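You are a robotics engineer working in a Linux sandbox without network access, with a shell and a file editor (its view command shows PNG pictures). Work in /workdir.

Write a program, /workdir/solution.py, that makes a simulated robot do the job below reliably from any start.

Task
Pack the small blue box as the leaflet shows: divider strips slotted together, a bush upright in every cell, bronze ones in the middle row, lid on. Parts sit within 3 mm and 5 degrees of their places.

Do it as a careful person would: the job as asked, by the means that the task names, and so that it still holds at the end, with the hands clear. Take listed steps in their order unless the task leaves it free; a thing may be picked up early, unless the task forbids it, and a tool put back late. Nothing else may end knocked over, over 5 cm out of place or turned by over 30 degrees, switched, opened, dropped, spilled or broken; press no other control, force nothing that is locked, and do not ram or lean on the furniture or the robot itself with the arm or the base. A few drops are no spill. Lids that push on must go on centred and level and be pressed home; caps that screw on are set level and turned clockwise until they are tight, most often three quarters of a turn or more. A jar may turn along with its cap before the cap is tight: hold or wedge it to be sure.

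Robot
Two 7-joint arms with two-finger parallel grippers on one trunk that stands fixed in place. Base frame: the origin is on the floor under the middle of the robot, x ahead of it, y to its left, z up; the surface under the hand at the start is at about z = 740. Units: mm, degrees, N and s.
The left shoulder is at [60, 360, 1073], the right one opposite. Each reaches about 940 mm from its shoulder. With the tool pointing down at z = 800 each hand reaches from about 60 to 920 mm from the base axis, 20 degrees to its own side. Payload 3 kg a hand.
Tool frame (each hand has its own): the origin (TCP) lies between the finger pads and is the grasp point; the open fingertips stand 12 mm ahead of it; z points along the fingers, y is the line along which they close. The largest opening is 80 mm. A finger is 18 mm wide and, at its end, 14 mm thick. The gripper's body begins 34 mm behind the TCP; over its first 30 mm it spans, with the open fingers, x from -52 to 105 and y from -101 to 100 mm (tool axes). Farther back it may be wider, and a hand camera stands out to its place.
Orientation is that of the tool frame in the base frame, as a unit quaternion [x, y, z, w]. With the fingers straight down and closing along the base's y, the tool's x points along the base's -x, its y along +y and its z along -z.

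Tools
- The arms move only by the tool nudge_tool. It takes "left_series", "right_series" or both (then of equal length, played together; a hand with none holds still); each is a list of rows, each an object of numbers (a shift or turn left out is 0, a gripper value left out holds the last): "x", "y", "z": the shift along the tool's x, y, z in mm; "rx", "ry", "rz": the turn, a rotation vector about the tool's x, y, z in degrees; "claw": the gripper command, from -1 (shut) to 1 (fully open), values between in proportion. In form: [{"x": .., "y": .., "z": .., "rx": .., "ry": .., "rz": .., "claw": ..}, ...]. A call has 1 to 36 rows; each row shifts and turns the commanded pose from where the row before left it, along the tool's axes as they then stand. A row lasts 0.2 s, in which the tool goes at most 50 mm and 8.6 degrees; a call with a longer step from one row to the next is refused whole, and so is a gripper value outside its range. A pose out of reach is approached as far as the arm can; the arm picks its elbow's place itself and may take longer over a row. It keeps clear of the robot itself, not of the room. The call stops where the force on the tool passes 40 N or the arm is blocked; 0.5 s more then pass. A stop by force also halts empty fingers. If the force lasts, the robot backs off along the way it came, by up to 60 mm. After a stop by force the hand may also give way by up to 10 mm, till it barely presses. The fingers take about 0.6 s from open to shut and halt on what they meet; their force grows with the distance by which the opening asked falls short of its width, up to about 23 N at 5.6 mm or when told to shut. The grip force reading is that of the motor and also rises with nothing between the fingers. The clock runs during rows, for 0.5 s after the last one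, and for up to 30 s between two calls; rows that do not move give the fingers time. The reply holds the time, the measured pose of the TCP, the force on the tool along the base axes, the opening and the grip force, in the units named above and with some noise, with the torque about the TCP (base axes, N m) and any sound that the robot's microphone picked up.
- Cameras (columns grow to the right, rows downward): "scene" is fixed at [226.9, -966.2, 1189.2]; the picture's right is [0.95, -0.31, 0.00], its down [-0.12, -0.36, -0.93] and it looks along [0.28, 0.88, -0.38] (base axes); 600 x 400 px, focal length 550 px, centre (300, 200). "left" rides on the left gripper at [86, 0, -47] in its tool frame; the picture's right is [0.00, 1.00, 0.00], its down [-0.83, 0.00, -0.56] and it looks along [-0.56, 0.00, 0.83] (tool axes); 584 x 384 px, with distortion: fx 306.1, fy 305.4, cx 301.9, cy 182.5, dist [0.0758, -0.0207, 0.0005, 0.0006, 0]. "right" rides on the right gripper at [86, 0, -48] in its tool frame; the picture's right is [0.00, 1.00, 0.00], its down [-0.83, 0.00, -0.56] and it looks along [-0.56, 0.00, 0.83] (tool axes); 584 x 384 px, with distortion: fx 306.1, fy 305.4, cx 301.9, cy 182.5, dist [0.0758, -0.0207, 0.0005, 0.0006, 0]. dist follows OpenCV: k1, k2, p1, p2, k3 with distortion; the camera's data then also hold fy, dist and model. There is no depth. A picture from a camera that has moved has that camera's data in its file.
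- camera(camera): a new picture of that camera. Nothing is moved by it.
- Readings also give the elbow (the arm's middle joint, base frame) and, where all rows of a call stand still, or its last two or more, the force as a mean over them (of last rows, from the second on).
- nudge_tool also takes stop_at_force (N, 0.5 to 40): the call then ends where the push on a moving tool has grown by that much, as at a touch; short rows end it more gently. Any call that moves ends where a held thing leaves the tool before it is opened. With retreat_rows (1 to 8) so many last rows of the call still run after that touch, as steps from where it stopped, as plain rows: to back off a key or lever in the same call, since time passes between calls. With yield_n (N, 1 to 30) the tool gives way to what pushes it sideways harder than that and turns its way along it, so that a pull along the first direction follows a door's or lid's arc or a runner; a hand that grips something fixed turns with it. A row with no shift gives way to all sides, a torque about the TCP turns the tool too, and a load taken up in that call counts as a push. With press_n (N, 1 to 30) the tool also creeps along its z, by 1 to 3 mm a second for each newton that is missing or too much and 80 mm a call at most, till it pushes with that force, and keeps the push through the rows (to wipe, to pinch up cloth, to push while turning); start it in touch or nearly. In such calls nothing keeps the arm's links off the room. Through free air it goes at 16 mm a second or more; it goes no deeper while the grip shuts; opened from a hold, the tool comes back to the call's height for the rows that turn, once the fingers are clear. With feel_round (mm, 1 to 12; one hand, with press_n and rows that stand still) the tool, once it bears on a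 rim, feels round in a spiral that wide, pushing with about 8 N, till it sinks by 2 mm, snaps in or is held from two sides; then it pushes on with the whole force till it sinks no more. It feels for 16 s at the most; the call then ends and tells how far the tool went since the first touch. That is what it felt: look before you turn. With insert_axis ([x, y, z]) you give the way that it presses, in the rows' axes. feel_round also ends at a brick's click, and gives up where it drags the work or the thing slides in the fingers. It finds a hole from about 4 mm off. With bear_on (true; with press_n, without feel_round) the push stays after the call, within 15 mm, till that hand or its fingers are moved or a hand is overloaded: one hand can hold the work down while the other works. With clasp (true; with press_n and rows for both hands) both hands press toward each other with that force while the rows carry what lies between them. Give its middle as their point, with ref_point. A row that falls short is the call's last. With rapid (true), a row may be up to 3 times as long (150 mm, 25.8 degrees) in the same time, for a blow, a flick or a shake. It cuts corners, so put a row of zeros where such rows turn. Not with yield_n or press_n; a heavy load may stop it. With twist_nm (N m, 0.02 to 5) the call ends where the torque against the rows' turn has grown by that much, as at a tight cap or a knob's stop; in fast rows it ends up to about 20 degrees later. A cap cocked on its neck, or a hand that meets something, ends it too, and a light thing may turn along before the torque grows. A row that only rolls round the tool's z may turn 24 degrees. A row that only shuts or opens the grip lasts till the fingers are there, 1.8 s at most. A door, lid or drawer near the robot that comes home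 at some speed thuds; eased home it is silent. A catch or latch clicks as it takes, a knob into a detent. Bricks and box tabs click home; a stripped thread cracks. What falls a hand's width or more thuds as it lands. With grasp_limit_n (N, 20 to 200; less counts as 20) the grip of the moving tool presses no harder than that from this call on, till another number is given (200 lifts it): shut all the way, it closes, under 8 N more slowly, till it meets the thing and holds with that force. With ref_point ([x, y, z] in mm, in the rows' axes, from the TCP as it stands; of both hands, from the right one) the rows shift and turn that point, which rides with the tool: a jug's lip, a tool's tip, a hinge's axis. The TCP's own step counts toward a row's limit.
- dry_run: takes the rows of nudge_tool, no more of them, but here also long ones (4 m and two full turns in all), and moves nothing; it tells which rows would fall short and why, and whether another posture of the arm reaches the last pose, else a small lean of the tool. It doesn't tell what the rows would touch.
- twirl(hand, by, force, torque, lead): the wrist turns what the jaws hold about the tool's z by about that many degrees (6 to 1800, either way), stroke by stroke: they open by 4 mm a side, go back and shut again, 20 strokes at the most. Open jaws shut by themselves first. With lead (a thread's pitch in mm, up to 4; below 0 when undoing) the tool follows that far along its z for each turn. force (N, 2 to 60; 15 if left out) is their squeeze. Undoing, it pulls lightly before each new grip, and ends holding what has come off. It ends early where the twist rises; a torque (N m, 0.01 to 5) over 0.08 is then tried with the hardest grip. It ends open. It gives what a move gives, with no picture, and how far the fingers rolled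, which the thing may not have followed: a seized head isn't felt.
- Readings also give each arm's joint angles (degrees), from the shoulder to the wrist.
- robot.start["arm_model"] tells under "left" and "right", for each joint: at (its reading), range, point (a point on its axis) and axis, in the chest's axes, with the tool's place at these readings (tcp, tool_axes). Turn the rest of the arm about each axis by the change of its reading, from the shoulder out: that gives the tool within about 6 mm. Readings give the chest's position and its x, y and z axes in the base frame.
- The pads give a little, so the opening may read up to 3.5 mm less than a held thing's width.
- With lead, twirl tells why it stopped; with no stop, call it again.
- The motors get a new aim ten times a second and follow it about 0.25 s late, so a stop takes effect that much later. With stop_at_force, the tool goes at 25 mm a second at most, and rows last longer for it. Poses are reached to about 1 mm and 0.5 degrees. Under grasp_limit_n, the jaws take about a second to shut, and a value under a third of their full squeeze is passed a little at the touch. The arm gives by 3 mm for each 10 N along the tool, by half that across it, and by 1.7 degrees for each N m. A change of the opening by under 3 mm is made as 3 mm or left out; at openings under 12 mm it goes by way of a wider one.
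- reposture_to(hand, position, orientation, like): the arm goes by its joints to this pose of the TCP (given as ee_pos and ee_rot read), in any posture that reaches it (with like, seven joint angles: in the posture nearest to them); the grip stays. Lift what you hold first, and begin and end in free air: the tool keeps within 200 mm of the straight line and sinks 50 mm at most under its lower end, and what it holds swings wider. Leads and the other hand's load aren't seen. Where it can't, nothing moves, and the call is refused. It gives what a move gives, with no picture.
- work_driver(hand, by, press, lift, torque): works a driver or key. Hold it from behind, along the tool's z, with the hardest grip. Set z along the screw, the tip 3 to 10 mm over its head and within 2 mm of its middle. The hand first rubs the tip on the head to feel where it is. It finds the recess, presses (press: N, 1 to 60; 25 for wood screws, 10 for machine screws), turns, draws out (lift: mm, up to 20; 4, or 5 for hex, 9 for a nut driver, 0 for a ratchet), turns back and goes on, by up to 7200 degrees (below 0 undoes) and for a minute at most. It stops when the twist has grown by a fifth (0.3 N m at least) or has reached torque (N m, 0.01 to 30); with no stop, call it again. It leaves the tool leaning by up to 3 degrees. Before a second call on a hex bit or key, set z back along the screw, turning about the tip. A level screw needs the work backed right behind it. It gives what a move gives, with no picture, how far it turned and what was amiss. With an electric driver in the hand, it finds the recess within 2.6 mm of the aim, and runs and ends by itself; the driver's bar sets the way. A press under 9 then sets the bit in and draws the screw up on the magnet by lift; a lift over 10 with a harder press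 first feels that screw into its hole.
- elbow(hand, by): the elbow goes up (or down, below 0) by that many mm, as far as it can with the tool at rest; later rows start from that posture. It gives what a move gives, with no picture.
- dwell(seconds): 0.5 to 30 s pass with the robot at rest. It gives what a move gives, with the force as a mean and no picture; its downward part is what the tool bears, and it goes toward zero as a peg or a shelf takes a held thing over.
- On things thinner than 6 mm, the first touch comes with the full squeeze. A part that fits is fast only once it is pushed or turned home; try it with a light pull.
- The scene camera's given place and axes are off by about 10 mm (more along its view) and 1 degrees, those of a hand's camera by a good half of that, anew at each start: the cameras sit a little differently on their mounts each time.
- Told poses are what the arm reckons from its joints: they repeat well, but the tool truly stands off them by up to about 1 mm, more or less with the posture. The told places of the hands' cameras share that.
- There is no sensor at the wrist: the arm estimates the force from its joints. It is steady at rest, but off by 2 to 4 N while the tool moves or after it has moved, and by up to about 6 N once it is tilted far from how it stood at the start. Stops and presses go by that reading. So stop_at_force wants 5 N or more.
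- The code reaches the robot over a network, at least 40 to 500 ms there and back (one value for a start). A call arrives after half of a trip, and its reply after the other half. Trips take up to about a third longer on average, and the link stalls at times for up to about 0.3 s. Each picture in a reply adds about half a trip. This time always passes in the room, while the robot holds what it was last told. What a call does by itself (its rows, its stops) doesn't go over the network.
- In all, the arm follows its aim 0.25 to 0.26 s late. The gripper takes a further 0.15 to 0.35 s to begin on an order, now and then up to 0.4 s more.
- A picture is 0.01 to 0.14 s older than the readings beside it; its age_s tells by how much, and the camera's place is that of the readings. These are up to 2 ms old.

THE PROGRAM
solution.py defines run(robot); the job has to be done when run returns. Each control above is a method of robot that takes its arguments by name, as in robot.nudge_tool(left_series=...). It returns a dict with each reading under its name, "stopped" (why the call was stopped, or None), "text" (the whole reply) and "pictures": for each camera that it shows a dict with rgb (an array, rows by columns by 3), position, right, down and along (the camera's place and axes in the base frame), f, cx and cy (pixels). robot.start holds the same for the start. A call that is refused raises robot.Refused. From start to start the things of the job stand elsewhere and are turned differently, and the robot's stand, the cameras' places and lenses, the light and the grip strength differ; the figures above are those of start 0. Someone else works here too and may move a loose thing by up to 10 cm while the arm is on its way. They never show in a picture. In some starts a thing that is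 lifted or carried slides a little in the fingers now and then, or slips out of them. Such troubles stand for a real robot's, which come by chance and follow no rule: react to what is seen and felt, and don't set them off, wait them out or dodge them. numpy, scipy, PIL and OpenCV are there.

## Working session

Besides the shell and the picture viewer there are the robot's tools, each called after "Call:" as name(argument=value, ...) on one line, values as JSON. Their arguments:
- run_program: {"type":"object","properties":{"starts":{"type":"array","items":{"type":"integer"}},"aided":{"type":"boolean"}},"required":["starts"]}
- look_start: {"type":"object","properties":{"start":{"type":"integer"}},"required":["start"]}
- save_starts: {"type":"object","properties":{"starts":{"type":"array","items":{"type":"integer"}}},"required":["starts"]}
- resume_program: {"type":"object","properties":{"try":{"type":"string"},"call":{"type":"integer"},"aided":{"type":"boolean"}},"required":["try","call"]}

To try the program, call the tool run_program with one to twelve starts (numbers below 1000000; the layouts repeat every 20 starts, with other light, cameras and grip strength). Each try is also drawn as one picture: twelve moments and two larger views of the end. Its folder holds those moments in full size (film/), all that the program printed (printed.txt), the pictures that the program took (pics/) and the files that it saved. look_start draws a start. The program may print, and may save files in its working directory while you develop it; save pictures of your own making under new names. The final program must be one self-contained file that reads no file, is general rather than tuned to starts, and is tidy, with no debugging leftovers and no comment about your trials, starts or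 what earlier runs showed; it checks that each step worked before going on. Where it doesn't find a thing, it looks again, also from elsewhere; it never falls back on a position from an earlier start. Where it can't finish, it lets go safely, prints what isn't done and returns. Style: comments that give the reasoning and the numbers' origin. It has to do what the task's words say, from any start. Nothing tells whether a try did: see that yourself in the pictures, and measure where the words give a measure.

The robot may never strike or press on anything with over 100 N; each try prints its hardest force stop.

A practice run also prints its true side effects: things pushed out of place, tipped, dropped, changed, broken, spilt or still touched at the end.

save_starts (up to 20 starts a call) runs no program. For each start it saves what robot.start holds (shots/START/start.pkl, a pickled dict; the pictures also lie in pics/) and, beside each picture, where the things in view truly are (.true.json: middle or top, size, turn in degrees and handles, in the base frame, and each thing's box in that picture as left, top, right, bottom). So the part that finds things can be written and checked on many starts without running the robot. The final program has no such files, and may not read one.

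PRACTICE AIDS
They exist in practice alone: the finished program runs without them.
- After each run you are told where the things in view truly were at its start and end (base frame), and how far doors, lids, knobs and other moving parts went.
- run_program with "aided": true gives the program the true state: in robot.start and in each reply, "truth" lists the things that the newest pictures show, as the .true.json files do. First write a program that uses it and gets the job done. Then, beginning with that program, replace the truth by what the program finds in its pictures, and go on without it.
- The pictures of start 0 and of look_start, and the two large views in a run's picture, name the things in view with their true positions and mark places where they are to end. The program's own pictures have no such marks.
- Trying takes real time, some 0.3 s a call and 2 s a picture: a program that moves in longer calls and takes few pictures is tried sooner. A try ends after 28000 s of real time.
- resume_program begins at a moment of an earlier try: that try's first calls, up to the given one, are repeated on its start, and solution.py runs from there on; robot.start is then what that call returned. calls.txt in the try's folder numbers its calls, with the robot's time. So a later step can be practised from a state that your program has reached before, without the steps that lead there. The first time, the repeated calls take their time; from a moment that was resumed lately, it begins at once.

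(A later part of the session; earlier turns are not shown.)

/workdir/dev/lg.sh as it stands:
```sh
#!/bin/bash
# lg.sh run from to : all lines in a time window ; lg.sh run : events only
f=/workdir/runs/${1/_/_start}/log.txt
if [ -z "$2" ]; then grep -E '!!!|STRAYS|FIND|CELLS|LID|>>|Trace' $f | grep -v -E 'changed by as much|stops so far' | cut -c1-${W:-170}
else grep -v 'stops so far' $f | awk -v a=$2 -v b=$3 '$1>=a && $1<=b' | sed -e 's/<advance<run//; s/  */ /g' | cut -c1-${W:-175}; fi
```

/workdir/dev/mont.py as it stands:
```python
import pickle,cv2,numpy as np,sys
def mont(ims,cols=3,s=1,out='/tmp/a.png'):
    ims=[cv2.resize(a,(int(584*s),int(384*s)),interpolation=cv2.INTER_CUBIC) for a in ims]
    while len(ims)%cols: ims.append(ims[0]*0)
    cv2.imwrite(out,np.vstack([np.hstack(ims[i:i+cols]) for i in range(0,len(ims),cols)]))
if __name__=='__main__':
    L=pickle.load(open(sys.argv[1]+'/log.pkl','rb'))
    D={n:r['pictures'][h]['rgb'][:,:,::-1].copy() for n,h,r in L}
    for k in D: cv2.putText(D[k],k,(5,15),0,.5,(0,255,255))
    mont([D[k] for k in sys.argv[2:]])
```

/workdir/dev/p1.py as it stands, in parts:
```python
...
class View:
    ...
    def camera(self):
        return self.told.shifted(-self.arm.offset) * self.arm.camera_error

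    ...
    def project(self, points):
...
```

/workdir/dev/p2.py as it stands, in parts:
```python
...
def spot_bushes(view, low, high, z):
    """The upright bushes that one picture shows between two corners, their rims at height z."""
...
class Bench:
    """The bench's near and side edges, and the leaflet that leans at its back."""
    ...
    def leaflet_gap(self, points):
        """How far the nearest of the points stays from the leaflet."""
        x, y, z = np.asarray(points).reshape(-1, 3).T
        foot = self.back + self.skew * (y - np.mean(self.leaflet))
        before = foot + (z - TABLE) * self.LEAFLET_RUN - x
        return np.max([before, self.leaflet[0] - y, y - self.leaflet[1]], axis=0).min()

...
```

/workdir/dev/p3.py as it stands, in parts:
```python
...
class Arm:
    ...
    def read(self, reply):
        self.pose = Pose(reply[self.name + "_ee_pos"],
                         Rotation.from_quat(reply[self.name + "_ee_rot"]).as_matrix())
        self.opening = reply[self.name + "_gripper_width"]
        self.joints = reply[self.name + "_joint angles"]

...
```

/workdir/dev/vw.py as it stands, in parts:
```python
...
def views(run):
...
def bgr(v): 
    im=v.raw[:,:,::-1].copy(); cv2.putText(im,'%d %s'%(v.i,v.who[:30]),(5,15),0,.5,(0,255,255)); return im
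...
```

```bash
cd /workdir; sed -n 521,1121p dev/p3.py | head -c 29000
```

```text
        if all(self.divided):
            strays += self.strays_near(near, [
                self.box([x, y, 0]) for x in range(-80, 81, 20) for y in range(-60, 61, 20)])
        for stray in sorted(strays, key=lambda stray: -stray.quality):
            if len(self.strays) < 3 and all(apart(stray.centre, s.centre) > 25 for s in self.strays):
                self.strays.append(stray)

    # ------------------------------------------------------------------------ strips

    def pick_strip(self, kind):
        """Take a strip of that kind from the rack. Returns False if it stands askew there."""
        arm, grip = self.use(self.left), strip_grip(kind)
        options = [(self.best(arm, [entry[1].spun(d) * grip for d in (0, 180)]), entry)
                   for entry in self.strips if entry[0] == kind]
        for tool, entry in options:
            for back, height in ((25, 150), (45, 180)) if tool else ():
                arm.travel(Pose(at(entry[1].p, TABLE + height), tool.R)
                           .nudged([back, 0, 0, 0, 0, 0]), NARROW)
                view, guess = arm.look(), tool * grip.inverse()
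                rack = centre_rack(view, self.rack)
                strip = fit_strip(view, kind, Pose(at(guess.p, arm.table + RACK_TOP), guess.R))
                if rack is not None and strip is not None:
                    # The strips stand about centred in the rack, and they show its grooves best.
                    along, across, _ = strip.local(rack.p)
                    strip = strip.nudged([along, 0, 0, 0, 0, 0])
                    self.rack = strip.nudged(
                        [0, across - wrap(across, RACK_PITCH), -RACK_TOP, 0, 0, 0])
                    arm.take(strip * grip, STRIP_DEPTH + 8, NARROW, STRIP_WIDTHS, "strip")
                    self.strips.remove(entry)
                    arm.lift(50)
                    return True
        # Either the rack has been moved or, if a survey hasn't helped, the strip counts as loose.
        self.rack_doubted = not self.rack_doubted
        if self.rack_doubted:
            self.rack = None
            raise Setback(f"no {kind} strip was found in the rack")
        self.strips.remove(options[0][1])
        self.last = options[0][1][1].p
        return False

    def set_strip(self, index):
        arm, (kind, place) = self.left, STRIP_PLACES[index]
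        if not self.pick_strip(kind):
            return
        self.rack_doubted = self.inspected = False
        held = strip_grip(kind).inverse()
        tool = self.best(arm, [self.box * place.spun(d) * held.inverse() for d in (0, 180)])
        place, load = self.box.inverse() * tool * held, held(strip_body(kind))
        # The guides take about a millimetre of error, so the box is measured from two heights
        # and the strip's own seat in the fingers as well.
        arm.travel(tool.raised(85))
        high = arm.look()
        self.see_box([high], load)
        arm.go((self.box * place * held.inverse()).raised(50))
        low = arm.look()
        self.see_box([high, low], load)
        tool = self.box * place * (held_strip(low, kind, held) or held).inverse()
        arm.go(tool.raised(46))
        # A strip that slid in the fingers touches the floor up to 20 early; one that catches on
        # a guide or another strip stops 30 or more high.
        if arm.lower(tool.raised(0.5)) > 24:
            raise Setback("the strip caught on its way in")
        arm.let_go(90)
        view = arm.look()
        self.see_box([view])
        if fit_strip(view, kind, self.box * place, (8, 3)) is None:
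            raise Setback("the strip wasn't seen in its place")
        self.divided[index], self.futile = True, 0

    def loose_kind(self):
        """The kind of a strip that is neither in the box nor in the rack, or None."""
        needed = [kind for (kind, _), done in zip(STRIP_PLACES, self.divided) if not done]
        racked = [kind for kind, _ in self.strips]
        return next((kind for kind in needed if needed.count(kind) > racked.count(kind)), None)

    def seek_strip(self, kind):
        """The loose strip's pose: it is near where it was last, or between rack and box."""
        others = [pose for _, pose in self.strips] + [
            self.box * place for (_, place), done in zip(STRIP_PLACES, self.divided) if done]
        middle, aside = (self.box.p + self.rack.p) / 2, 130 * heading(137 * self.surveys)
        for place in (self.last, self.box.p, self.rack.p, middle + aside, middle - aside):
            for _ in range(2):
                arm = self.left if place[1] > -60 else self.right
                views = self.circle(arm, at(place, TABLE + 15), 240)
                quality, strip = find_strip(views, kind, place, others, self.bench)
                # In full view, real ones score 1.5 to 1.85; chance likenesses stay under 1.4.
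                if quality > 1.42:
                    return strip
                if quality < 1.15 or apart(strip.p, place) < 60:
                    break
                place = strip.p
        raise Setback(f"a loose {kind} strip wasn't found")

    def racking_pose(self, grip):
        """The left hand's pose for standing a strip, held by that grip, in an empty groove."""
        tool = self.best(self.left, [
            groove.spun(d) * grip for groove in grooves(self.rack) for d in (0, 180)
            if all(apart(groove.p, pose.p) > RACK_PITCH / 2 for _, pose in self.strips)])
        if tool is None:
            raise Setback("the rack is out of reach")
        return tool

    def hand_over(self, kind, strip):
        """The right hand, which has taken a flat strip by its edges, turns it upright; the left
        pinches its other end and stands it in the rack."""
        left, right = self.left, self.right
        x, _, z = right.aim.local(strip([0, 0, -STRIP_HEIGHT / 2]))
        up = np.sign(strip.R[:, 2] @ right.aim.R[:, 1])
        # Pointing at 72 degrees, the arm has 15 to spare in every joint, either way up.
        axes = np.array([np.cross(up * UP, heading(72)), up * UP, heading(72)]).T
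        giver = Pose(MEETING - axes @ [x, 0, z], axes)
        hanging = giver.nudged([0, 0, -40, 90 * up, 0, 0])
        grip = tool_pose([STRIP_LENGTH[kind] / 2 - 10, 0, FINGERTIP - STRIP_DEPTH], 180)
        taker = Pose.flat(*MEETING, bearing(-axes[:, 0])).raised(STRIP_HEIGHT / 2) * grip
        above, home = taker.raised(40), self.racking_pose(grip)
        right.lift(CLEAR + 30 - right.aim.p[2])
        right.go(hanging, step=35.0)
        right.swing(giver)
        right.go(giver)
        try:
            left.go(above.shifted(160 * axes[:, 2]), above, opening=20)
            left.take(taker, 28, 20, STRIP_WIDTHS, "strip")
            left.origin, right.origin, self.active = (home, 20), None, left
            right.grip(WIDE + 10)
            right.go(giver.shifted(-40 * axes[:, 2]), step=15.0)
        finally:
            # Whichever hand has it, the other gets out of the way.
            left.move(above, above.shifted(160 * axes[:, 2]))
            right.swing(hanging)
            (right if self.active is left else left).park()
        left.set_down(home)

    def lay_out(self, arm, kind, strip):
        """Lay the held strip on bare bench, where the right hand can get at one of its ends."""
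        obstacles, centre = self.obstacles(), strip([0, 0, -STRIP_HEIGHT / 2])
        # A sloping strip is set down on its lower end, and falls flat from there.
        hang = np.ptp(strip(strip_body(kind))[:, 2]) / 2
        tree = cKDTree(np.vstack([obstacles, self.clutter])[:, :2])
        spots = BENCH.points(arm.table + STRIP_THICK / 2)[::8, ::8].reshape(-1, 3)
        spots = spots[(tree.query(spots[:, :2])[0] > 26) & (self.bench.margin(spots) > 26)
                      & (distances(spots, centre) > 30)]
        for spot in spots[np.argsort(distances(spots, centre))]:
            for swing in sorted(range(-180, 180, 20), key=abs):
                laid, spin = lying(spot, heading(strip.yaw + swing)), turn("z", swing)
                line = laid(strip_top(kind) - STRIP_HEIGHT / 2 * UP)
                tool = Pose(spot + spin @ (arm.aim.p - centre), spin @ arm.aim.R)
                if (tree.query(line[:, :2])[0].min() > 26 and self.bench.margin(line).min() > 22
                        and self.slack(arm, tool) > 10 and hand_clear(tool.raised(hang + 2), obstacles, 0)
                        and finger_rise(tool, WIDE + 6, obstacles) < 5
                        and any(self.slack(self.right, end) > 20 for end in
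                                edge_grips(kind, laid, obstacles, handing_places(kind), 6))):
                    arm.lift(CLEAR + hang - arm.aim.p[2])
                    arm.travel(Pose(at(tool.p, CLEAR + hang), tool.R))
                    arm.set_down(tool.raised(hang - STRIP_THICK / 2 + 1))
                    self.last = spot
                    return
        raise Setback("there is no room to lay a strip down")

    def drag_strip(self, kind, strip):
        """No finger fits beside it: press on it and slide it toward more room."""
        tree, centre = cKDTree(self.obstacles()), strip([0, 0, -STRIP_HEIGHT / 2])
        line = strip(strip_top(kind)) - STRIP_HEIGHT / 2 * strip.R[:, 2] + 15 * UP
        shift = max((25 * heading(d) for d in range(0, 360, 30)), key=lambda shift: min(
            tree.query(line + shift)[0].mean(), self.bench.margin(line + shift).min()))
        for arm in (self.left, self.right):
            tool = self.best(arm, [tool_pose(centre + FINGERTIP * UP, strip.yaw + d) for d in (0, 180)])
            if tool is not None:
                self.use(arm).travel(tool.raised(25), 0)
                arm.lower(tool.raised(-5))
                arm.move(arm.aim.shifted(shift), step=3.0, press_n=6)
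                arm.aim = arm.pose
                arm.lift(30)
                return
        raise Setback("a fallen strip is out of reach")

    def fetch_strip(self, kind):
        """Bring a strip that has slipped or stuck a step nearer to standing in the rack again."""
        self.futile += 0.5
        strip, obstacles = self.seek_strip(kind), self.obstacles()
        self.last = centre = strip([0, 0, -STRIP_HEIGHT / 2])
        for groove in grooves(self.rack):
            if same_place(strip, groove, 8) and strip.R[2, 2] > 0:
                self.strips.insert(0, (kind, groove))
                return
        half, plans = STRIP_LENGTH[kind] / 2 - 10, []
        if abs(strip.R[2, 2]) < np.sin(np.radians(9)):
            # The fit rolls a flat strip by up to 5 degrees, taking its thickness for width.
            strip = lying(centre, strip.R[:, 0] * np.sign(strip.R[2, 1]))
            if abs(strip.R[2, 0]) < 0.03:
                plans += [("hand", self.right, tool, WIDE)
                          for tool in edge_grips(kind, strip, obstacles, handing_places(kind))][:2]
        if strip.R[2, 2] > 0.68:
            grips = list(pinches(kind, strip, obstacles))
            plans += [("rack", self.left, *grip) for grip in grips]
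        else:
            places = [(x, end) for x in sorted(np.arange(-half, half, 8), key=abs)
                      for end in (1, -1)]
            grips = [(tool, WIDE) for tool in edge_grips(kind, strip, obstacles, places)]
        plans += [("bench", arm, *grip) for grip in grips for arm in (self.left, self.right)]
        plans = [plan for plan in plans if self.slack(*plan[1:3]) > 0]
        # Where grips have failed before, others are taken.
        skip = sum(apart(dud, centre) < 8 for dud in self.duds) ** 2
        self.duds.append(centre)
        if skip >= len(plans):
            self.drag_strip(kind, strip)
            return
        goal, arm, tool, opening = plans[skip]
        self.use(arm).travel(tool.raised(45), opening)
        arm.take(tool, 24, opening, STRIP_WIDTHS if goal == "rack" else
                 (STRIP_HEIGHT - 4 if goal == "hand" else 1.2, STRIP_HEIGHT + 1.5),
                 "fallen strip", early=5)
        self.duds.pop()
        if goal == "bench":
            self.lay_out(arm, kind, strip)
            return
        if goal == "hand":
            self.hand_over(kind, strip)
        else:
            # The pads have stood it upright between them.
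            x, _, z = arm.aim.local(strip.p)
            arm.lift(CLEAR + 35 - arm.aim.p[2])
            arm.set_down(self.racking_pose(tool_pose([x, 0, z], 0)))
        self.last, self.surveyed = self.rack.p, False

    # ------------------------------------------------------------------------ bushes

    def finger_room(self, bush, tool, obstacles):
        """The gap between the outer finger, opened narrowly, and whatever stands near."""
        side = np.sign(tool.local(at(bush.middle, tool.p[2]))[1])
        finger = tool([[x, -side * y, FINGERTIP] for x in (-9, 0, 9) for y in (7, 15, 23)])
        return min(distances(obstacles, point).min() for point in finger)

    def bush_pick(self, arm, bush, grips):
        """The best tool pose for taking a bush by one of the grips, and that grip; or None."""
        rim, obstacles = at(bush.middle, arm.table + BUSH_HEIGHT), self.obstacles(bush)
        obstacles = obstacles[np.argsort(distances(obstacles, rim))[:200]]
        options = []
        for grip in grips:
            for yaw in range(-180, 180, 15):
                tool = Pose.flat(*rim, yaw) * grip
                room = min(self.slack(arm, tool), 2 * (self.finger_room(bush, tool, obstacles) - 5))
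                if room > 0:
                    options.append((self.merit(arm, tool, room), tool, grip))
        return max(options, key=lambda option: option[0])[1:] if options else None

    def pick_bush(self, arm, bush, tool):
        """Take a bush after a close look. Returns False if that look calls for another plan."""
        self.use(arm).travel(tool.raised(80), NARROW)
        seen = merge_bushes(self.sight_bushes(arm.look(), bush.middle - 130, bush.middle + 130))
        count, self.bushes = len(self.bushes), seen + [
            old for old in self.bushes if old is not bush
            and all(apart(old.middle, new.middle) > 2 * BUSH_IN for new in seen)]
        if len(self.bushes) < count:
            raise Setback("a bush isn't where it was")
        same = next((new for new in seen if apart(new.middle, bush.middle) < 8), None)
        if same is None or same.kind != bush.kind:
            return False
        tool = tool.shifted(at(same.middle - bush.middle, 0))
        if self.finger_room(same, tool, self.obstacles(same)) < 2:
            return False
        arm.take(tool, BUSH_DEPTH + 8, NARROW, WALL_WIDTHS, "bush")
        self.bushes.remove(same)
        self.clutter = self.clutter[distances(self.clutter, same.middle) > 2.5 * BUSH_OUT]
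        arm.lift(30)
        return True

    def carry(self, arm, goal):
        """Take a bush there, rising only where something is in the way: the shorter its fall
        if it slips out, the likelier it is to land upright."""
        obstacles = np.vstack([self.obstacles(), self.clutter])
        way = arm.path(arm.aim, Pose(at(goal.p, arm.aim.p[2]), goal.R), 10.0)
        free = takewhile(lambda pose: distances(obstacles, pose.p).min() > PINCH + BUSH_OUT + 15, way)
        arm.travel(goal, via=[None, *free][-1])

    def resting_pose(self, arm, centre, axis, pitch, near, keep_off=()):
        """A tool pose that sets a held bush (centre and axis in the tool frame) on bare bench
        where the right hand reaches it with ease; or None."""
        obstacles = np.vstack([self.obstacles(), self.clutter, *keep_off])
        spots = BENCH.points(arm.table)[::8, ::8].reshape(-1, 3)
        spots = spots[np.abs(distances(spots, self.right.shoulder) - 545) < 195]
        # Steeply tipped, the hand can't point away from the robot: the fifth joint would end.
        swings = np.arange(-60, 121 if pitch > 25 else 300, 20) * -arm.side
        # A bush that falls on its side rolls some 70 mm, so the bench's edges are shunned.
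        risk = np.maximum(140 - self.bench.margin(spots), 0)
        for spot in spots[np.argsort(distances(spots, near) + 3 * risk)]:
            # There has to be room to take it again, with the hand turned any way.
            if (self.bench.margin(spot) < 60 or self.bench.leaflet_gap(spot) < 95
                    or distances(obstacles, spot).min() < 48):
                continue
            tools = []
            for swing in swings:
                axes = tool_pose(spot, bearing(spot - arm.shoulder) + swing, pitch).R
                upright = min(abs(axes[2] @ axis), 1.0)
                height = BUSH_HEIGHT / 2 * upright + BUSH_OUT * np.sqrt(1 - upright ** 2)
                tools.append(Pose(spot + height * UP - axes @ centre, axes))
            tool = self.best(arm, [tool for tool in tools if self.slack(arm, tool) > 10
                                   and hand_clear(tool, obstacles)])
            if tool is not None:
                return tool
        return None

    def pinched_rest(self, arm, grip, pitch, near, keep_off=()):
        held = grip.inverse()
        return self.resting_pose(arm, held(-BUSH_HEIGHT / 2 * UP), held.R[:, 2], pitch, near,
                                 keep_off)

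    def shift_bush(self, bush, keep_off=()):
        """Stand a bush on a better place, with a leaning hand or the left one if need be."""
        arms = (self.right, self.left) if self.futile % 4 < 2 else (self.left, self.right)
        for pitch in (0, 8, -8, 15, -15):
            for arm in arms:
                pick = self.bush_pick(arm, bush, [bush_grip(side, pitch) for side in (-1, 1)])
                rest = pick and self.pinched_rest(arm, pick[1], pitch, bush.middle, keep_off)
                if rest:
                    if self.pick_bush(arm, bush, pick[0]):
                        arm.set_down(rest)
                        self.bushes.append(
                            Bush((rest * pick[1].inverse()).p[:2], bush.quality, bush.tint))
                    return
        raise Setback("a bush is out of reach")

    def set_bush(self, index):
        arm, (kind, place) = self.right, BUSH_PLACES[index]
        tools = {grip: self.best(arm, [self.box * tool for tool in cell_tools(place, grip)])
                 for grip in (bush_grip(-1), bush_grip(1))}
        bushes = sorted((bush for bush in self.bushes if bush.kind == kind),
                        key=lambda bush: apart(bush.middle, self.box.p))
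        if not bushes:
            raise Setback(f"no {kind} bush was found")
        for bush in bushes:
            pick = self.bush_pick(arm, bush, [grip for grip in tools if tools[grip]])
            if pick is not None:
                break
        else:
            self.shift_bush(bushes[self.surveys % len(bushes)])
            return
        if not self.pick_bush(arm, bush, pick[0]):
            return
        grip = pick[1]
        tool = self.box.inverse() * self.best(
            arm, [self.box * tool for tool in cell_tools(place, grip)])
        self.inspected = False
        self.carry(arm, (self.box * tool).raised(70))
        self.see_box([arm.look()], grip.inverse()(bush_body()))
        arm.go((self.box * tool).raised(58))
        # On a strip's top the bush would stop the hand 20 high.
        if arm.lower((self.box * tool).raised(BUSH_DROP)) > 9:
            raise Setback("the bush caught on its way in")
        arm.let_go(70)
        view = arm.look()
        self.see_box([view])
        rim = self.box(place.p)
        found = spot_bushes(view, rim - 45, rim + 45, rim[2])
        if all(apart(other.middle, rim) > 5 for other in found):
            raise Setback("the bush wasn't seen in its cell")
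        self.cells[index], self.futile = Bush(place.p[:2], bush.quality, bush.tint), 0

    def misplaced(self):
        """The cells whose bush is of the wrong kind or near the 3 mm that it may be off."""
        return [index for index, (bush, (kind, place)) in enumerate(zip(self.cells, BUSH_PLACES))
                if bush and (bush.kind != kind or apart(bush.middle, place.p)
                             > (2.9 if index in self.redone else 2.3))]

    def take_out(self, index):
        """Lift a bush out of its cell by the little that stands above the strips."""
        arm, bush, place = self.use(self.right), self.cells[index], BUSH_PLACES[index][1]
        place = Pose(at(bush.middle, place.p[2]), place.R)
        for grip in (bush_grip(side).raised(BUSH_DROP) for side in (-1, 1)):
            tool = self.best(arm, [self.box * tool for tool in cell_tools(place, grip)])
            rest = tool and self.pinched_rest(arm, grip, 0, self.box.p)
            if rest:
                break
        else:
            raise Setback("a misplaced bush is out of reach")
        self.redone.add(index)
        arm.travel(tool.raised(30), NARROW)
        arm.take(tool, 15, NARROW, WALL_WIDTHS, "bush")
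        self.cells[index] = None
        arm.lift(50)
        arm.set_down(rest)
        self.surveyed = False

    def rescue_plans(self, stray, arms, urgent):
        """Arm, grip pose, width and resting pose for taking a fallen bush, the best first.

        Standing it up counts most, then a good bite and an upright hand. Only where the matter
        is urgent will it do to move the bush as it lies.
        """
        options = []
        for tool, width, bite, pitch in stray_grips(stray, self.obstacles()):
            for arm in (arm for arm in arms if self.slack(arm, tool) > 0):
                merit = (10 * min(bite, 6) - 1000 * tool.R[2, 2] - 30 * arms.index(arm)
                         + self.merit(arm, tool, self.slack(arm, tool)))
                if urgent:
                    options.append((merit, arm, tool, width, 0))
                if pitch is not None:
                    options.append((merit + 150, arm, tool, width, pitch))
        for _, arm, tool, width, pitch in sorted(options, key=lambda option: -option[0]):
            rest = self.resting_pose(arm, tool.local(stray.centre), stray.axis @ tool.R, pitch,
                                     stray.centre)
            if rest is not None:
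                yield arm, tool, width, rest

    def rescue(self):
        """Stand the likeliest of the fallen bushes up again, or at least get it into the open."""
        guess = self.strays.pop(0).centre
        arms = sorted((self.right, self.left),
                      key=lambda arm: apart(arm.shoulder, guess) + 200 * (arm is self.left))
        strays = self.strays_near(self.circle(arms[0], guess, 170),
                                  [guess + [x, y, 0] for x in (-16, 0, 16) for y in (-16, 0, 16)])
        self.duds.append(guess)
        if not strays:
            return
        # One that lies in the open can wait until packing the others has made room.
        needed = BUSH_PLACES[self.cells.index(None)][0]
        urgent = (distances(self.obstacles(), guess).min() < 45
                  or all(bush.kind != needed for bush in self.bushes))
        # Where a grip has failed before, the next best is taken.
        tries = sum(apart(dud, guess) < 20 for dud in self.duds)
        plans = list(islice(self.rescue_plans(strays[0], arms, urgent), tries))
        if not plans:
            if urgent:
                raise Setback("a fallen bush can't be got at")
            self.duds.pop()
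            return
        arm, tool, width, rest = plans[-1]
        self.use(arm).travel(tool.raised(60), width + 10)
        arm.take(tool, 35, width + 10, (width - 6, width + 2), "fallen bush")
        self.duds.pop()
        arm.lift(50)
        arm.travel(rest.raised(CLEAR + 25 - rest.p[2]))
        arm.set_down(rest)
        arm.travel(tool_pose(at(rest.p, CLEAR + 60), tool_yaw(rest)))
        self.surveyed = False

    # ------------------------------------------------------------------------ box and lid

    def box_slack(self, box):
        """The least room that the hands have in the steps still to do if the box stands there."""
        needs = [(self.left, [place.spun(d) * strip_grip(kind) for d in (0, 180)])
                 for (kind, place), done in zip(STRIP_PLACES, self.divided) if not done]
        needs += [(self.right, cell_tools(place, bush_grip(-1)) + cell_tools(place, bush_grip(1)))
                  for (_, place), bush in zip(BUSH_PLACES, self.cells) if bush is None]
        needs += [(self.left, [LID_PLACE * lid_grip(d) for d in (0, 180)])]
        return min(max(self.slack(arm, box * tool) for tool in tools) for arm, tools in needs)

    def bring_box_near(self):
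        """The hands can't reach all of the box: slide it by a wall, no farther than needed."""
        outline = Grid(-BOX / 2, BOX / 2 + 1, BOX[1] / 9).points(BOX[2]).reshape(-1, 3)

        def way(shift):
            return np.vstack([self.box(outline) + t * shift for t in np.linspace(0.2, 1, 5)])

        def in_way(shift):
            points = way(shift)
            return [b for b in self.bushes if distances(points, b.middle).min() < BUSH_OUT + 12]

        def allowed(shift):
            things = ((self.rack, np.array([STRIP_LENGTH["long"], RACK[1]])), (self.lid, LID))
            return (self.bench.margin(self.box(outline) + shift).min() > 5
                    and all((np.abs(thing.local(way(shift))[:, :2]) > size / 2 + 12).any(1).all()
                            for thing, size in things if thing)
                    and self.box_slack(self.box.shifted(shift)) > 12)

        shifts = [r * heading(d) for r in range(15, 200, 15) for d in range(0, 360, 15)]
        shifts.sort(key=lambda shift: np.linalg.norm(shift) + 25 * len(in_way(shift)))
        shift = next(filter(allowed, shifts), None)
        if shift is None:
            raise Setback("the box can't be brought within reach")
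        if in_way(shift):
            self.shift_bush(in_way(shift)[0], [way(shift)])
            return
        # The fingers straddle a wall beside an empty cell, half-way between its guides.
        x, y = (BOX[:2] - WALL) / 2
        walls = [(s * x, 0, 90) for s in (-1, 1)] + [
            (u * PITCH / 2, s * y, 0) for u in (-1, 1) for s in (-1, 1)]
        grips = [tool_pose([x, y, BOX[2]], yaw + d) for x, y, yaw in walls for d in (0, 180)
                 if all(apart(bush.middle, (x, y)) > 30 for bush in self.cells if bush)]

        def room(arm, tool):
            gap = min((apart(bush.middle, tool.p) for bush in self.bushes), default=99) - 46
            return min(self.slack(arm, tool), self.slack(arm, tool.shifted(shift)), gap)

        options = [(room(arm, self.box * grip), arm, grip)
                   for arm in (self.right, self.left) for grip in grips]
        most, arm, grip = max(options, key=lambda option: option[0], default=(0, None, None))
        if most <= 0:
            raise Setback("no wall of the box can be gripped")
        self.use(arm).travel((self.box * grip).raised(90), NARROW)
        self.see_box([arm.look()])
        arm.take(self.box * grip, 20, NARROW, (1, 5), "box's wall")
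        arm.move(arm.aim.shifted(shift), step=5.0, stop_at_force=15)
        self.box = self.box.shifted(at(arm.pose.p - arm.origin[0].p, 0))
        arm.let_go(40)
        self.surveyed = False

    def check_lid(self):
        """Measure a lid that isn't on the bench. One whose skirt rests on a wall stands 4 high."""
        views = self.measure_box(self.left)
        self.lid = fit_lid(views, self.lid)
        if self.lid is None:
            raise Setback("the lid isn't where it was")
        seat = (self.box * LID_PLACE).inverse() * self.lid
        self.closed = (apart(seat.p, (0, 0)) < 2.5 and abs(seat.p[2]) < 2.3
                       and abs(wrap(seat.yaw, 180)) < 2 and seat.R[2, 2] > np.cos(np.radians(2)))

    def set_lid(self):
        self.full = True
        if self.lid is None:
            raise Setback("the lid wasn't found")
        if not on_bench(self.lid):
            self.check_lid()
            if self.closed:
                return
        # Across the handle if the wrist allows; else by its ends, which lets the hand lean.
        grips = [lid_grip(yaw) for yaw in (0, 180)] + [
            lid_grip(yaw, pitch) for pitch in (0, 8, -8, 15, -15) for yaw in (90, 270)]
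        for arm, grip in ((arm, grip) for arm in (self.left, self.right) for grip in grips):
            tool = self.best(arm, [self.box * LID_PLACE.spun(d) * grip for d in (0, 180)])
            if tool is not None and self.slack(arm, self.lid * grip) > 0:
                break
        else:
            raise Setback("the lid is out of reach")
        tool, width = self.box.inverse() * tool, np.ptp(handle_body() @ grip.R[:, 1])
        self.use(arm).travel((self.lid * grip).raised(60), width + 16)
        if on_bench(self.lid):
            self.lid = fit_lid([arm.look()], self.lid)
            if self.lid is None:
                raise Setback("the lid isn't where it was")
        arm.take(self.lid * grip, 20, width + 16, (width - 4, width + 2), "lid")
        arm.lift(30)
        arm.travel((self.box * tool).raised(60)
```

```bash
cd /workdir; sed -n 1020,1121p dev/p3.py; grep STOCK runs/023_start85/log.txt | head -3; python - <<'E'
exec(open('dev/vw.py').read())
V=views('023_start85')
b=Bench(V[:12]); print(vars(b))
T={}
for v in V[:12]:
    for t in v.truth: T[t['name']]=t
for k,t in T.items(): print(k,t.get('centre'),t.get('yaw'),t.get('size'))
for v in V[:12]:
    r=spot_bushes(v,[800,-400],[960,-250],v.arm.table+40)
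    print(v.i,v.camera.p,v.project(np.array([885,-326,780.])),[(x.middle,x.quality,x.tint) for x in r])
print(b.leaflet_gap([885,-326,740]))
mont([bgr(V[i]) for i in (8,9,10,7)],cols=2)
E
```

```text
        self.lid = fit_lid(views, self.lid)
        if self.lid is None:
            raise Setback("the lid isn't where it was")
        seat = (self.box * LID_PLACE).inverse() * self.lid
        self.closed = (apart(seat.p, (0, 0)) < 2.5 and abs(seat.p[2]) < 2.3
                       and abs(wrap(seat.yaw, 180)) < 2 and seat.R[2, 2] > np.cos(np.radians(2)))

    def set_lid(self):
        self.full = True
        if self.lid is None:
            raise Setback("the lid wasn't found")
        if not on_bench(self.lid):
            self.check_lid()
            if self.closed:
                return
        # Across the handle if the wrist allows; else by its ends, which lets the hand lean.
        grips = [lid_grip(yaw) for yaw in (0, 180)] + [
            lid_grip(yaw, pitch) for pitch in (0, 8, -8, 15, -15) for yaw in (90, 270)]
        for arm, grip in ((arm, grip) for arm in (self.left, self.right) for grip in grips):
            tool = self.best(arm, [self.box * LID_PLACE.spun(d) * grip for d in (0, 180)])
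            if tool is not None and self.slack(arm, self.lid * grip) > 0:
                break
        else:
            raise Setback("the lid is out of reach")
        tool, width = self.box.inverse() * tool, np.ptp(handle_body() @ grip.R[:, 1])
        self.use(arm).travel((self.lid * grip).raised(60), width + 16)
        if on_bench(self.lid):
            self.lid = fit_lid([arm.look()], self.lid)
            if self.lid is None:
                raise Setback("the lid isn't where it was")
        arm.take(self.lid * grip, 20, width + 16, (width - 4, width + 2), "lid")
        arm.lift(30)
        arm.travel((self.box * tool).raised(60))
        self.see_box([arm.look()], grip.inverse()(handle_body()))
        arm.go((self.box * tool).raised(SKIRT + 8))
        arm.lower((self.box * tool).raised(-6), force=15)      # till it is pressed home
        arm.let_go(70)
        self.lid = self.box * tool * grip.inverse()

    # ------------------------------------------------------------------------ the whole

    def advance(self):
        """Take the next step, going by what is known."""
        # A bush that still can't be stood up or found mustn't hold up the others for good;
        # packing them also makes room on the bench.
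        kinds = {bush.kind for bush in self.bushes if self.futile > PATIENCE / 2}
        empty = [index for index, bush in enumerate(self.cells) if bush is None]
        ready = [index for index in empty if BUSH_PLACES[index][0] in kinds]
        if not self.surveyed:
            self.survey()
        elif self.full:
            self.set_lid()
        elif self.loose_kind():
            self.fetch_strip(self.loose_kind())
        elif self.strays and not (ready and self.in_open(self.strays[0].centre)):
            self.rescue()
        elif self.box_slack(self.box) < (1 if any(self.divided) else 6):
            self.bring_box_near()
        elif not all(self.divided):
            self.set_strip(self.divided.index(False))
        elif not (self.inspected or any(self.cells)):
            self.inspect()      # from straight above, a strip that sits high looks seated
        elif self.misplaced():
            self.take_out(self.misplaced()[0])
        elif empty:
            self.set_bush((ready or empty)[0])
        elif not self.inspected:
            self.inspect()
            self.surveyed = None not in self.cells
        else:
            self.set_lid()

    def recover(self):
        """After a setback the hand withdraws, and nothing is taken for granted."""
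        self.active.back_off()
        self.last, self.surveyed = self.active.pose.p, False
        self.active.park()

    def report(self):
        if self.closed:
            return "The box is packed."
        placed = sum(bush is not None for bush in self.cells) - len(self.misplaced())
        return (f"Not finished: {self.divided.count(False)} strips and {len(self.cells) - placed} "
                "bushes aren't in their places, and the lid isn't on.")


def run(robot):
    job, shaken = Job(robot), False
    # The job has some 25 steps; the rest is for putting things right, the last few for leaving.
    for steps_left in range(120, 0, -1):
        try:
            if shaken:
                job.recover()
                shaken = False
            if job.closed or job.futile > PATIENCE or steps_left < 5:
                job.active.park()
                break
            job.advance()
        except Exception as setback:      # also a refused call, or pictures that make no sense
            print("Setback:", setback)
            shaken = True
    print(job.report())
  76.2 STOCK [('s', 570, -349, np.float32(0.27)), ('b', 573, -209, np.float32(0.67)), ('b', 696, -413, np.float32(0.63)), ('s', 546, -268, np.float32(0.27)), ('s', 884, -325, np.float32(0.24)), ('s', 572, -96, np.float32(0.3)), ('s', 768, -438, np.float32(0.29)), ('s', 829, -47, np.float32(0.27)), ('b', 741, -157, np.float32(0.72)), ('s', 695, -282, np.float32(0.26)), ('s', 674, -111, np.float32(0.26)), ('b', 643, -220, np.float32(0.64))] ['short', 'short', 'short', 'long', 'long'] P[872.6 322.1 740. ] r[145.2  -0.   -0. ] cells ------------ [np.False_, np.False_, np.False_, np.False_, np.False_]
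 626.5 STOCK [('s', 829, -48, np.float32(0.26))] [] P[873.1 321.8 740. ] r[144.5  -0.   -0. ] cells bbbbsssssss- [np.True_, np.True_, np.True_, np.True_, np.True_]
 725.4 STOCK [('s', 646, -88, np.float32(0.27)), ('s', 829, -47, np.float32(0.27))] [] P[872.9 322.  740. ] r[144.7   0.   -0. ] cells bbbbs-sssss- [np.True_, np.True_, np.True_, np.True_, np.True_]
{'near': np.float64(506.0), 'right': np.float64(-628.0), 'left': np.float64(558.0), 'leaflet': (np.float64(-293.0), np.float64(157.0)), 'back': np.float64(899.0), 'skew': np.float64(-0.03)}
small transit box [647.0, 53.0, 763.0] 7.0 [179.0, 135.0, 47.0]
long divider strip [665.0, 261.0, 762.0] -99.0 [172.0, 3.0, 32.0]
short divider strip [606.0, 271.0, 762.0] -99.0 [128.0, 3.0, 32.0]
steel bush [885.0, -326.0, 760.0] -87.0 [36.0, 36.0, 40.0]
bronze bush [696.0, -413.0, 760.0] -6.0 [36.0, 36.0, 40.0]
0 [ 370.37   89.19 1113.95] [-24.47 545.74] []
1 [ 510.3    89.49 1113.96] [-46.07 450.51] []
2 [ 626.1    89.5  1102.04] [-40.85 298.99] []
3 [ 626.4   329.5  1102.34] [-240.09  298.86] []
4 [ 509.98  329.78 1113.65] [-246.74  449.62] []
5 [ 370.08  329.38 1113.75] [-217.96  545.56] []
6 [ 371.04 -123.12 1095.12] [134.24 566.58] []
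7 [ 511.04 -123.22 1094.32] [125.11 464.35] []
8 [ 630.84 -122.65 1083.63] [129.52 303.76] [(array([ 884.22, -324.57]), np.float32(1.7400557), np.float32(0.23304157))]
9 [ 630.84 -393.05 1083.83] [358.98 300.42] [(array([ 883.95, -325.19]), np.float32(1.8638216), np.float32(0.2464807))]
10 [ 511.51 -392.53 1095.02] [361.92 460.88] []
11 [ 371.3  -392.72 1094.92] [360.5  566.74] []
33.0
```

View /tmp/a.png

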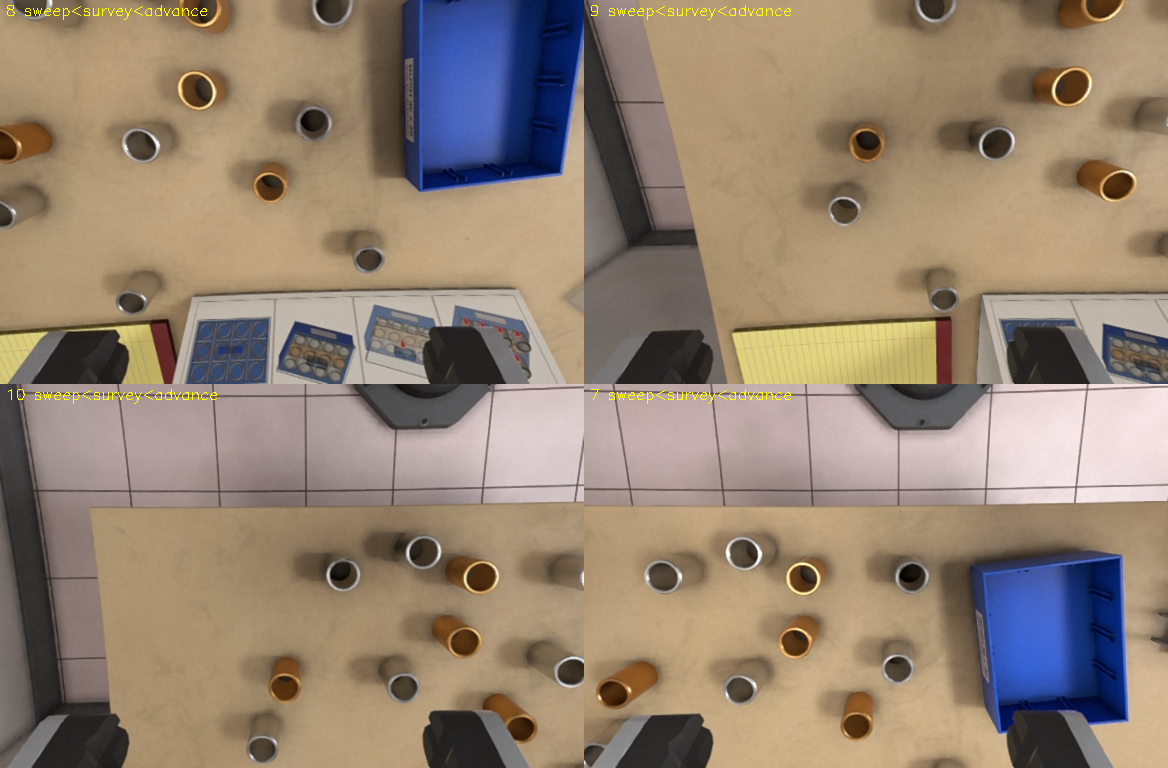

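```bash
cd /workdir; grep -n "STOCK\|STRAYS" runs/023_start85/log.txt | cut -c1-200 | head -20; W=190 dev/lg.sh 023_85 540 570; echo ....; W=190 dev/lg.sh 023_85 725 770
```

```text
49:  76.2 STOCK [('s', 570, -349, np.float32(0.27)), ('b', 573, -209, np.float32(0.67)), ('b', 696, -413, np.float32(0.63)), ('s', 546, -268, np.float32(0.27)), ('s', 884, -325, np.float32(0.24)), ('s
394: 626.5 STOCK [('s', 829, -48, np.float32(0.26))] [] P[873.1 321.8 740. ] r[144.5  -0.   -0. ] cells bbbbsssssss- [np.True_, np.True_, np.True_, np.True_, np.True_]
446: 725.4 STOCK [('s', 646, -88, np.float32(0.27)), ('s', 829, -47, np.float32(0.27))] [] P[872.9 322.  740. ] r[144.7   0.   -0. ] cells bbbbs-sssss- [np.True_, np.True_, np.True_, np.True_, np.True
505: 824.8 STOCK [('s', 829, -47, np.float32(0.26))] [] P[873.  322.1 740. ] r[145.1   0.   -0. ] cells bbbbsssssss- [np.True_, np.True_, np.True_, np.True_, np.True_]
549: 896.7 STOCK [('s', 830, -47, np.float32(0.28))] [] P[873.  321.7 740. ] r[144.5  -0.   -0. ] cells bbbbsssssss- [np.True_, np.True_, np.True_, np.True_, np.True_]
596: 981.0 STOCK [('s', 829, -47, np.float32(0.26))] [] P[872.9 322.1 740. ] r[145.3  -0.   -0. ] cells bbbbsssssss- [np.True_, np.True_, np.True_, np.True_, np.True_]
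640:1053.4 STOCK [('s', 829, -47, np.float32(0.26))] [] P[873. 322. 740.] r[144.4  -0.   -0. ] cells bbbbsssssss- [np.True_, np.True_, np.True_, np.True_, np.True_]
684:1125.2 STOCK [('s', 830, -47, np.float32(0.27))] [] P[873.  322.1 740. ] r[144.6  -0.   -0. ] cells bbbbsssssss- [np.True_, np.True_, np.True_, np.True_, np.True_]
731:1206.4 STOCK [('s', 829, -47, np.float32(0.26))] [] P[873. 322. 740.] r[145.  -0.  -0.] cells bbbbsssssss- [np.True_, np.True_, np.True_, np.True_, np.True_]
776:1281.4 STOCK [('s', 829, -47, np.float32(0.27))] [] P[872.9 321.8 740. ] r[144.4  -0.   -0. ] cells bbbbsssssss- [np.True_, np.True_, np.True_, np.True_, np.True_]
821:1353.6 STOCK [('s', 829, -47, np.float32(0.27))] [] P[873.  321.9 740. ] r[144.8   0.   -0. ] cells bbbbsssssss- [np.True_, np.True_, np.True_, np.True_, np.True_]
870:1441.2 STOCK [('s', 829, -47, np.float32(0.26))] [] P[873.1 322.1 740. ] r[145.2   0.   -0. ] cells bbbbsssssss- [np.True_, np.True_, np.True_, np.True_, np.True_]
914:1513.6 STOCK [('s', 830, -47, np.float32(0.27))] [] P[873.2 322.1 740. ] r[144.5  -0.   -0. ] cells bbbbsssssss- [np.True_, np.True_, np.True_, np.True_, np.True_]
958:1587.1 STOCK [('s', 829, -47, np.float32(0.26))] [] P[872.7 322.5 740. ] r[145.2  -0.   -0. ] cells bbbbsssssss- [np.True_, np.True_, np.True_, np.True_, np.True_]
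 541.0 R lower<take<pick_bush 10 [ 771.2 -324.5 773.2] w 13.7 F [-2.7 0.5 4.8] q [ -6 53 10 84 -12 44 84] 
 542.2 R grip<take<pick_bush 1 [ 771.2 -324.5 772.6] w 6.2 F [-2.1 1.2 3.3] q [ -6 53 10 84 -12 44 84] 
 543.9 R lift<pick_bush<set_bush 4 [ 771.1 -324.5 802.7] w 6.2 F [-0.4 -0.1 0.6] q [ -6 49 10 86 -11 46 84] 
 551.6 R travel<carry<set_bush 34 [609.2 80.9 845.7] w 6.2 F [-2.9 1.3 0.9] q [ 0 58 51 86 -50 60 -78] 
 551.6 LOOK 76 right set_bush<advance<_adv1
 551.6 fit_box P[645.9 51.7 740.3] r[7.7 0. 0. ] x [645.9 51.7 740.3 7.7] share 1.00 n 80
 553.4 R set_bush<advance<_adv1 2 [609.7 80.6 834.5] w 6.2 F [-1.1 0. -0.2] q [ 1 59 50 86 -50 59 -78] 
 557.6 R lower<set_bush<advance 17 [610.1 80.4 789.2] w 6.2 F [-2.1 0.5 1.5] q [ 3 63 47 85 -52 56 -78] 
 559.0 R grip<let_go<set_bush 1 [610.1 80.4 789.4] w 14.0 F [-1.4 0.2 2. ] q [ 3 63 47 85 -52 56 -78] 
 561.0 R lift<let_go<set_bush 6 [610. 80.3 859.9] w 14.0 F [-1.4 -0.8 0.4] q [ 0 56 51 86 -48 60 -80] 
 561.0 LOOK 77 right set_bush<advance<_adv1
 561.0 fit_box P[646.1 51.8 740.3] r[7.5 0. 0. ] x [646.1 51.8 740.3 7.5] share 1.00 n 129
 564.8 R travel<pick_bush<shift_bush 8 [829.9 -60.8 853.1] w 14.0 F [-2.7 -1.8 2. ] q [ -1 71 46 55 -58 58 -137] 
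 564.8 LOOK 78 right pick_bush<shift_bush<set_bush
 564.8 !!! Setback no steel bush was found
 567.5 R back_off<recover<run 2 [829.9 -60.5 853.1] w 14.0 F [-2.6 -1.7 2. ] q [ -1 71 46 55 -58 58 -137] 
....
 725.4 R travel<circle<measure_box 13 [660. 53.8 898.2] w 80.0 F [-1.5 1. 3.4] q [ 3 53 46 79 -39 64 -121] 
 725.4 LOOK 110 right circle<measure_box<inspect
 725.4 fit_box P[646. 51.6 740.3] r[7.5 0. 0. ] x [646. 51.6 740.3 7.5] share 0.97 n 947
 725.4 CELLS b0.9 b0.5 b0.2 b0.5 s0.1 - s1.1 s0.3 s0.4 s1.2 s0.6 -
 725.4 fit_lid P[872.9 322. 740. ] r[144.7 0. -0. ] x [ 1.9 0.5 -0. -0. 0. 0.7] share 0.82 n 177
 725.4 STOCK [('s', 646, -88, np.float32(0.27)), ('s', 829, -47, np.float32(0.27))] [] P[872.9 322. 740. ] r[144.7 0. -0. ] cells bbbbs-sssss- [np.True_, np.True_, np.True_, np.True_, np.Tru
 737.7 R travel<pick_bush<set_bush 5 [ 641.6 -102.1 852.7] w 13.7 F [-2.2 0.1 1.7] q [ -17 43 46 106 -40 49 -116] 
 737.7 LOOK 111 right pick_bush<set_bush<advance
 739.9 R take<pick_bush<set_bush 3 [ 641.7 -100.9 799.3] w 13.7 F [-2.6 -0.1 2.1] q [ -14 48 41 104 -44 45 -114] 
 742.7 R lower<take<pick_bush 10 [ 642.3 -100.8 772.5] w 13.7 F [-1.1 1. 1.1] q [ -12 51 39 103 -46 43 -114] 
 744.0 R grip<take<pick_bush 1 [ 642.2 -100.8 772.6] w 6.2 F [-1.9 0.1 1.1] q [ -12 51 39 103 -46 43 -114] 
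 745.6 R lift<pick_bush<set_bush 4 [ 641.6 -101.1 802.9] w 6.2 F [-2.4 -0.2 0.8] q [ -14 48 41 104 -44 45 -114] 
 750.4 R travel<carry<set_bush 20 [706.1 25.3 846.2] w 6.2 F [-3.2 0. -0.8] q [ 15 55 23 71 -22 58 -12] 
 750.4 LOOK 112 right set_bush<advance<_adv1
 750.4 fit_box P[645.9 51.4 740.5] r[7.6 0. 0. ] x [645.9 51.4 740.5 7.6] share 0.80 n 117
 752.1 R set_bush<advance<_adv1 2 [705.3 24.8 834.6] w 6.2 F [-1.7 1. 0.4] q [ 15 56 23 72 -22 57 -11] 
 756.4 R lower<set_bush<advance 17 [705.5 25.1 790. ] w 6.2 F [ 0.2 -0.2 0.8] q [ 16 60 22 70 -23 54 -11] 
 758.2 R grip<let_go<set_bush 1 [705.5 25. 790. ] w 14.0 F [-1.7 0.3 2.5] q [ 16 60 22 70 -23 54 -11] 
 760.2 R lift<let_go<set_bush 6 [705.6 25.2 860.3] w 14.0 F [-0.4 0.3 2.3] q [ 15 54 23 72 -21 59 -12] 
 760.2 LOOK 113 right set_bush<advance<_adv1
 760.2 fit_box P[645.9 51.4 740.1] r[7.6 0. 0. ] x [645.9 51.4 740.1 7.6] share 0.84 n 152
 765.6 R travel<pick_bush<shift_bush 19 [829.3 -62.5 852.3] w 14.0 F [-1.7 0.9 0.9] q [ 3 67 34 57 -46 53 -140] 
 765.6 LOOK 114 right pick_bush<shift_bush<set_bush
 765.6 !!! Setback no steel bush was found
 767.5 R back_off<recover<run 2 [829.3 -62.3 852.6] w 14.0 F [-1.7 1. 1. ] q [ 3 67 34 57 -46 53 -140] 
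```

```bash
cd /workdir; python - <<'E'
exec(open('dev/vw.py').read())
V=views('023_start85')
b=Bench(V[:12])
for i in (78,114):
    v=V[i]
    m=np.array([829.,-47])
    r=spot_bushes(v,m-130,m+130,v.arm.table+40)
    print(v.i,v.camera.p,[(x.middle,x.quality,x.tint,x.kind) for x in r])
    print([(t['name'],t['centre']) for t in v.truth])
mont([bgr(V[i]) for i in (78,114)],cols=2)
E
```

```text
78 [899.01 -67.77 906.57] [(array([829.7 , -47.51]), np.float32(1.9354494), np.float32(0.43739277), 'bronze')]
[('small transit box', [647.0, 51.0, 763.0]), ('long divider strip', [650.0, 30.0, 760.0]), ('long divider strip', [644.0, 73.0, 760.0]), ('short divider strip', [647.0, 51.0, 760.0]), ('short divider strip', [603.0, 45.0, 760.0]), ('short divider strip', [690.0, 57.0, 760.0]), ('steel bush', [716.0, 18.0, 764.0]), ('steel bush', [674.0, 10.0, 764.0]), ('steel bush', [631.0, 4.0, 764.0]), ('steel bush', [706.0, 103.0, 764.0]), ('bronze bush', [625.0, 48.0, 764.0]), ('bronze bush', [582.0, 43.0, 764.0]), ('bronze bush', [712.0, 60.0, 764.0]), ('bronze bush', [668.0, 55.0, 764.0]), ('steel bush', [575.0, 86.0, 764.0]), ('steel bush', [619.0, 92.0, 764.0])]
114 [898.54 -69.4  906.45] [(array([829.72, -47.31]), np.float32(1.913407), np.float32(0.43753862), 'bronze')]
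[('small transit box', [647.0, 51.0, 763.0]), ('long divider strip', [650.0, 30.0, 760.0]), ('long divider strip', [644.0, 73.0, 760.0]), ('short divider strip', [647.0, 51.0, 760.0]), ('short divider strip', [603.0, 45.0, 760.0]), ('short divider strip', [690.0, 57.0, 760.0]), ('steel bush', [718.0, 17.0, 764.0]), ('steel bush', [674.0, 10.0, 764.0]), ('steel bush', [631.0, 4.0, 764.0]), ('steel bush', [706.0, 103.0, 764.0]), ('bronze bush', [625.0, 48.0, 764.0]), ('bronze bush', [582.0, 43.0, 764.0]), ('bronze bush', [712.0, 60.0, 764.0]), ('bronze bush', [668.0, 55.0, 764.0]), ('steel bush', [575.0, 86.0, 764.0]), ('steel bush', [619.0, 92.0, 764.0])]
```

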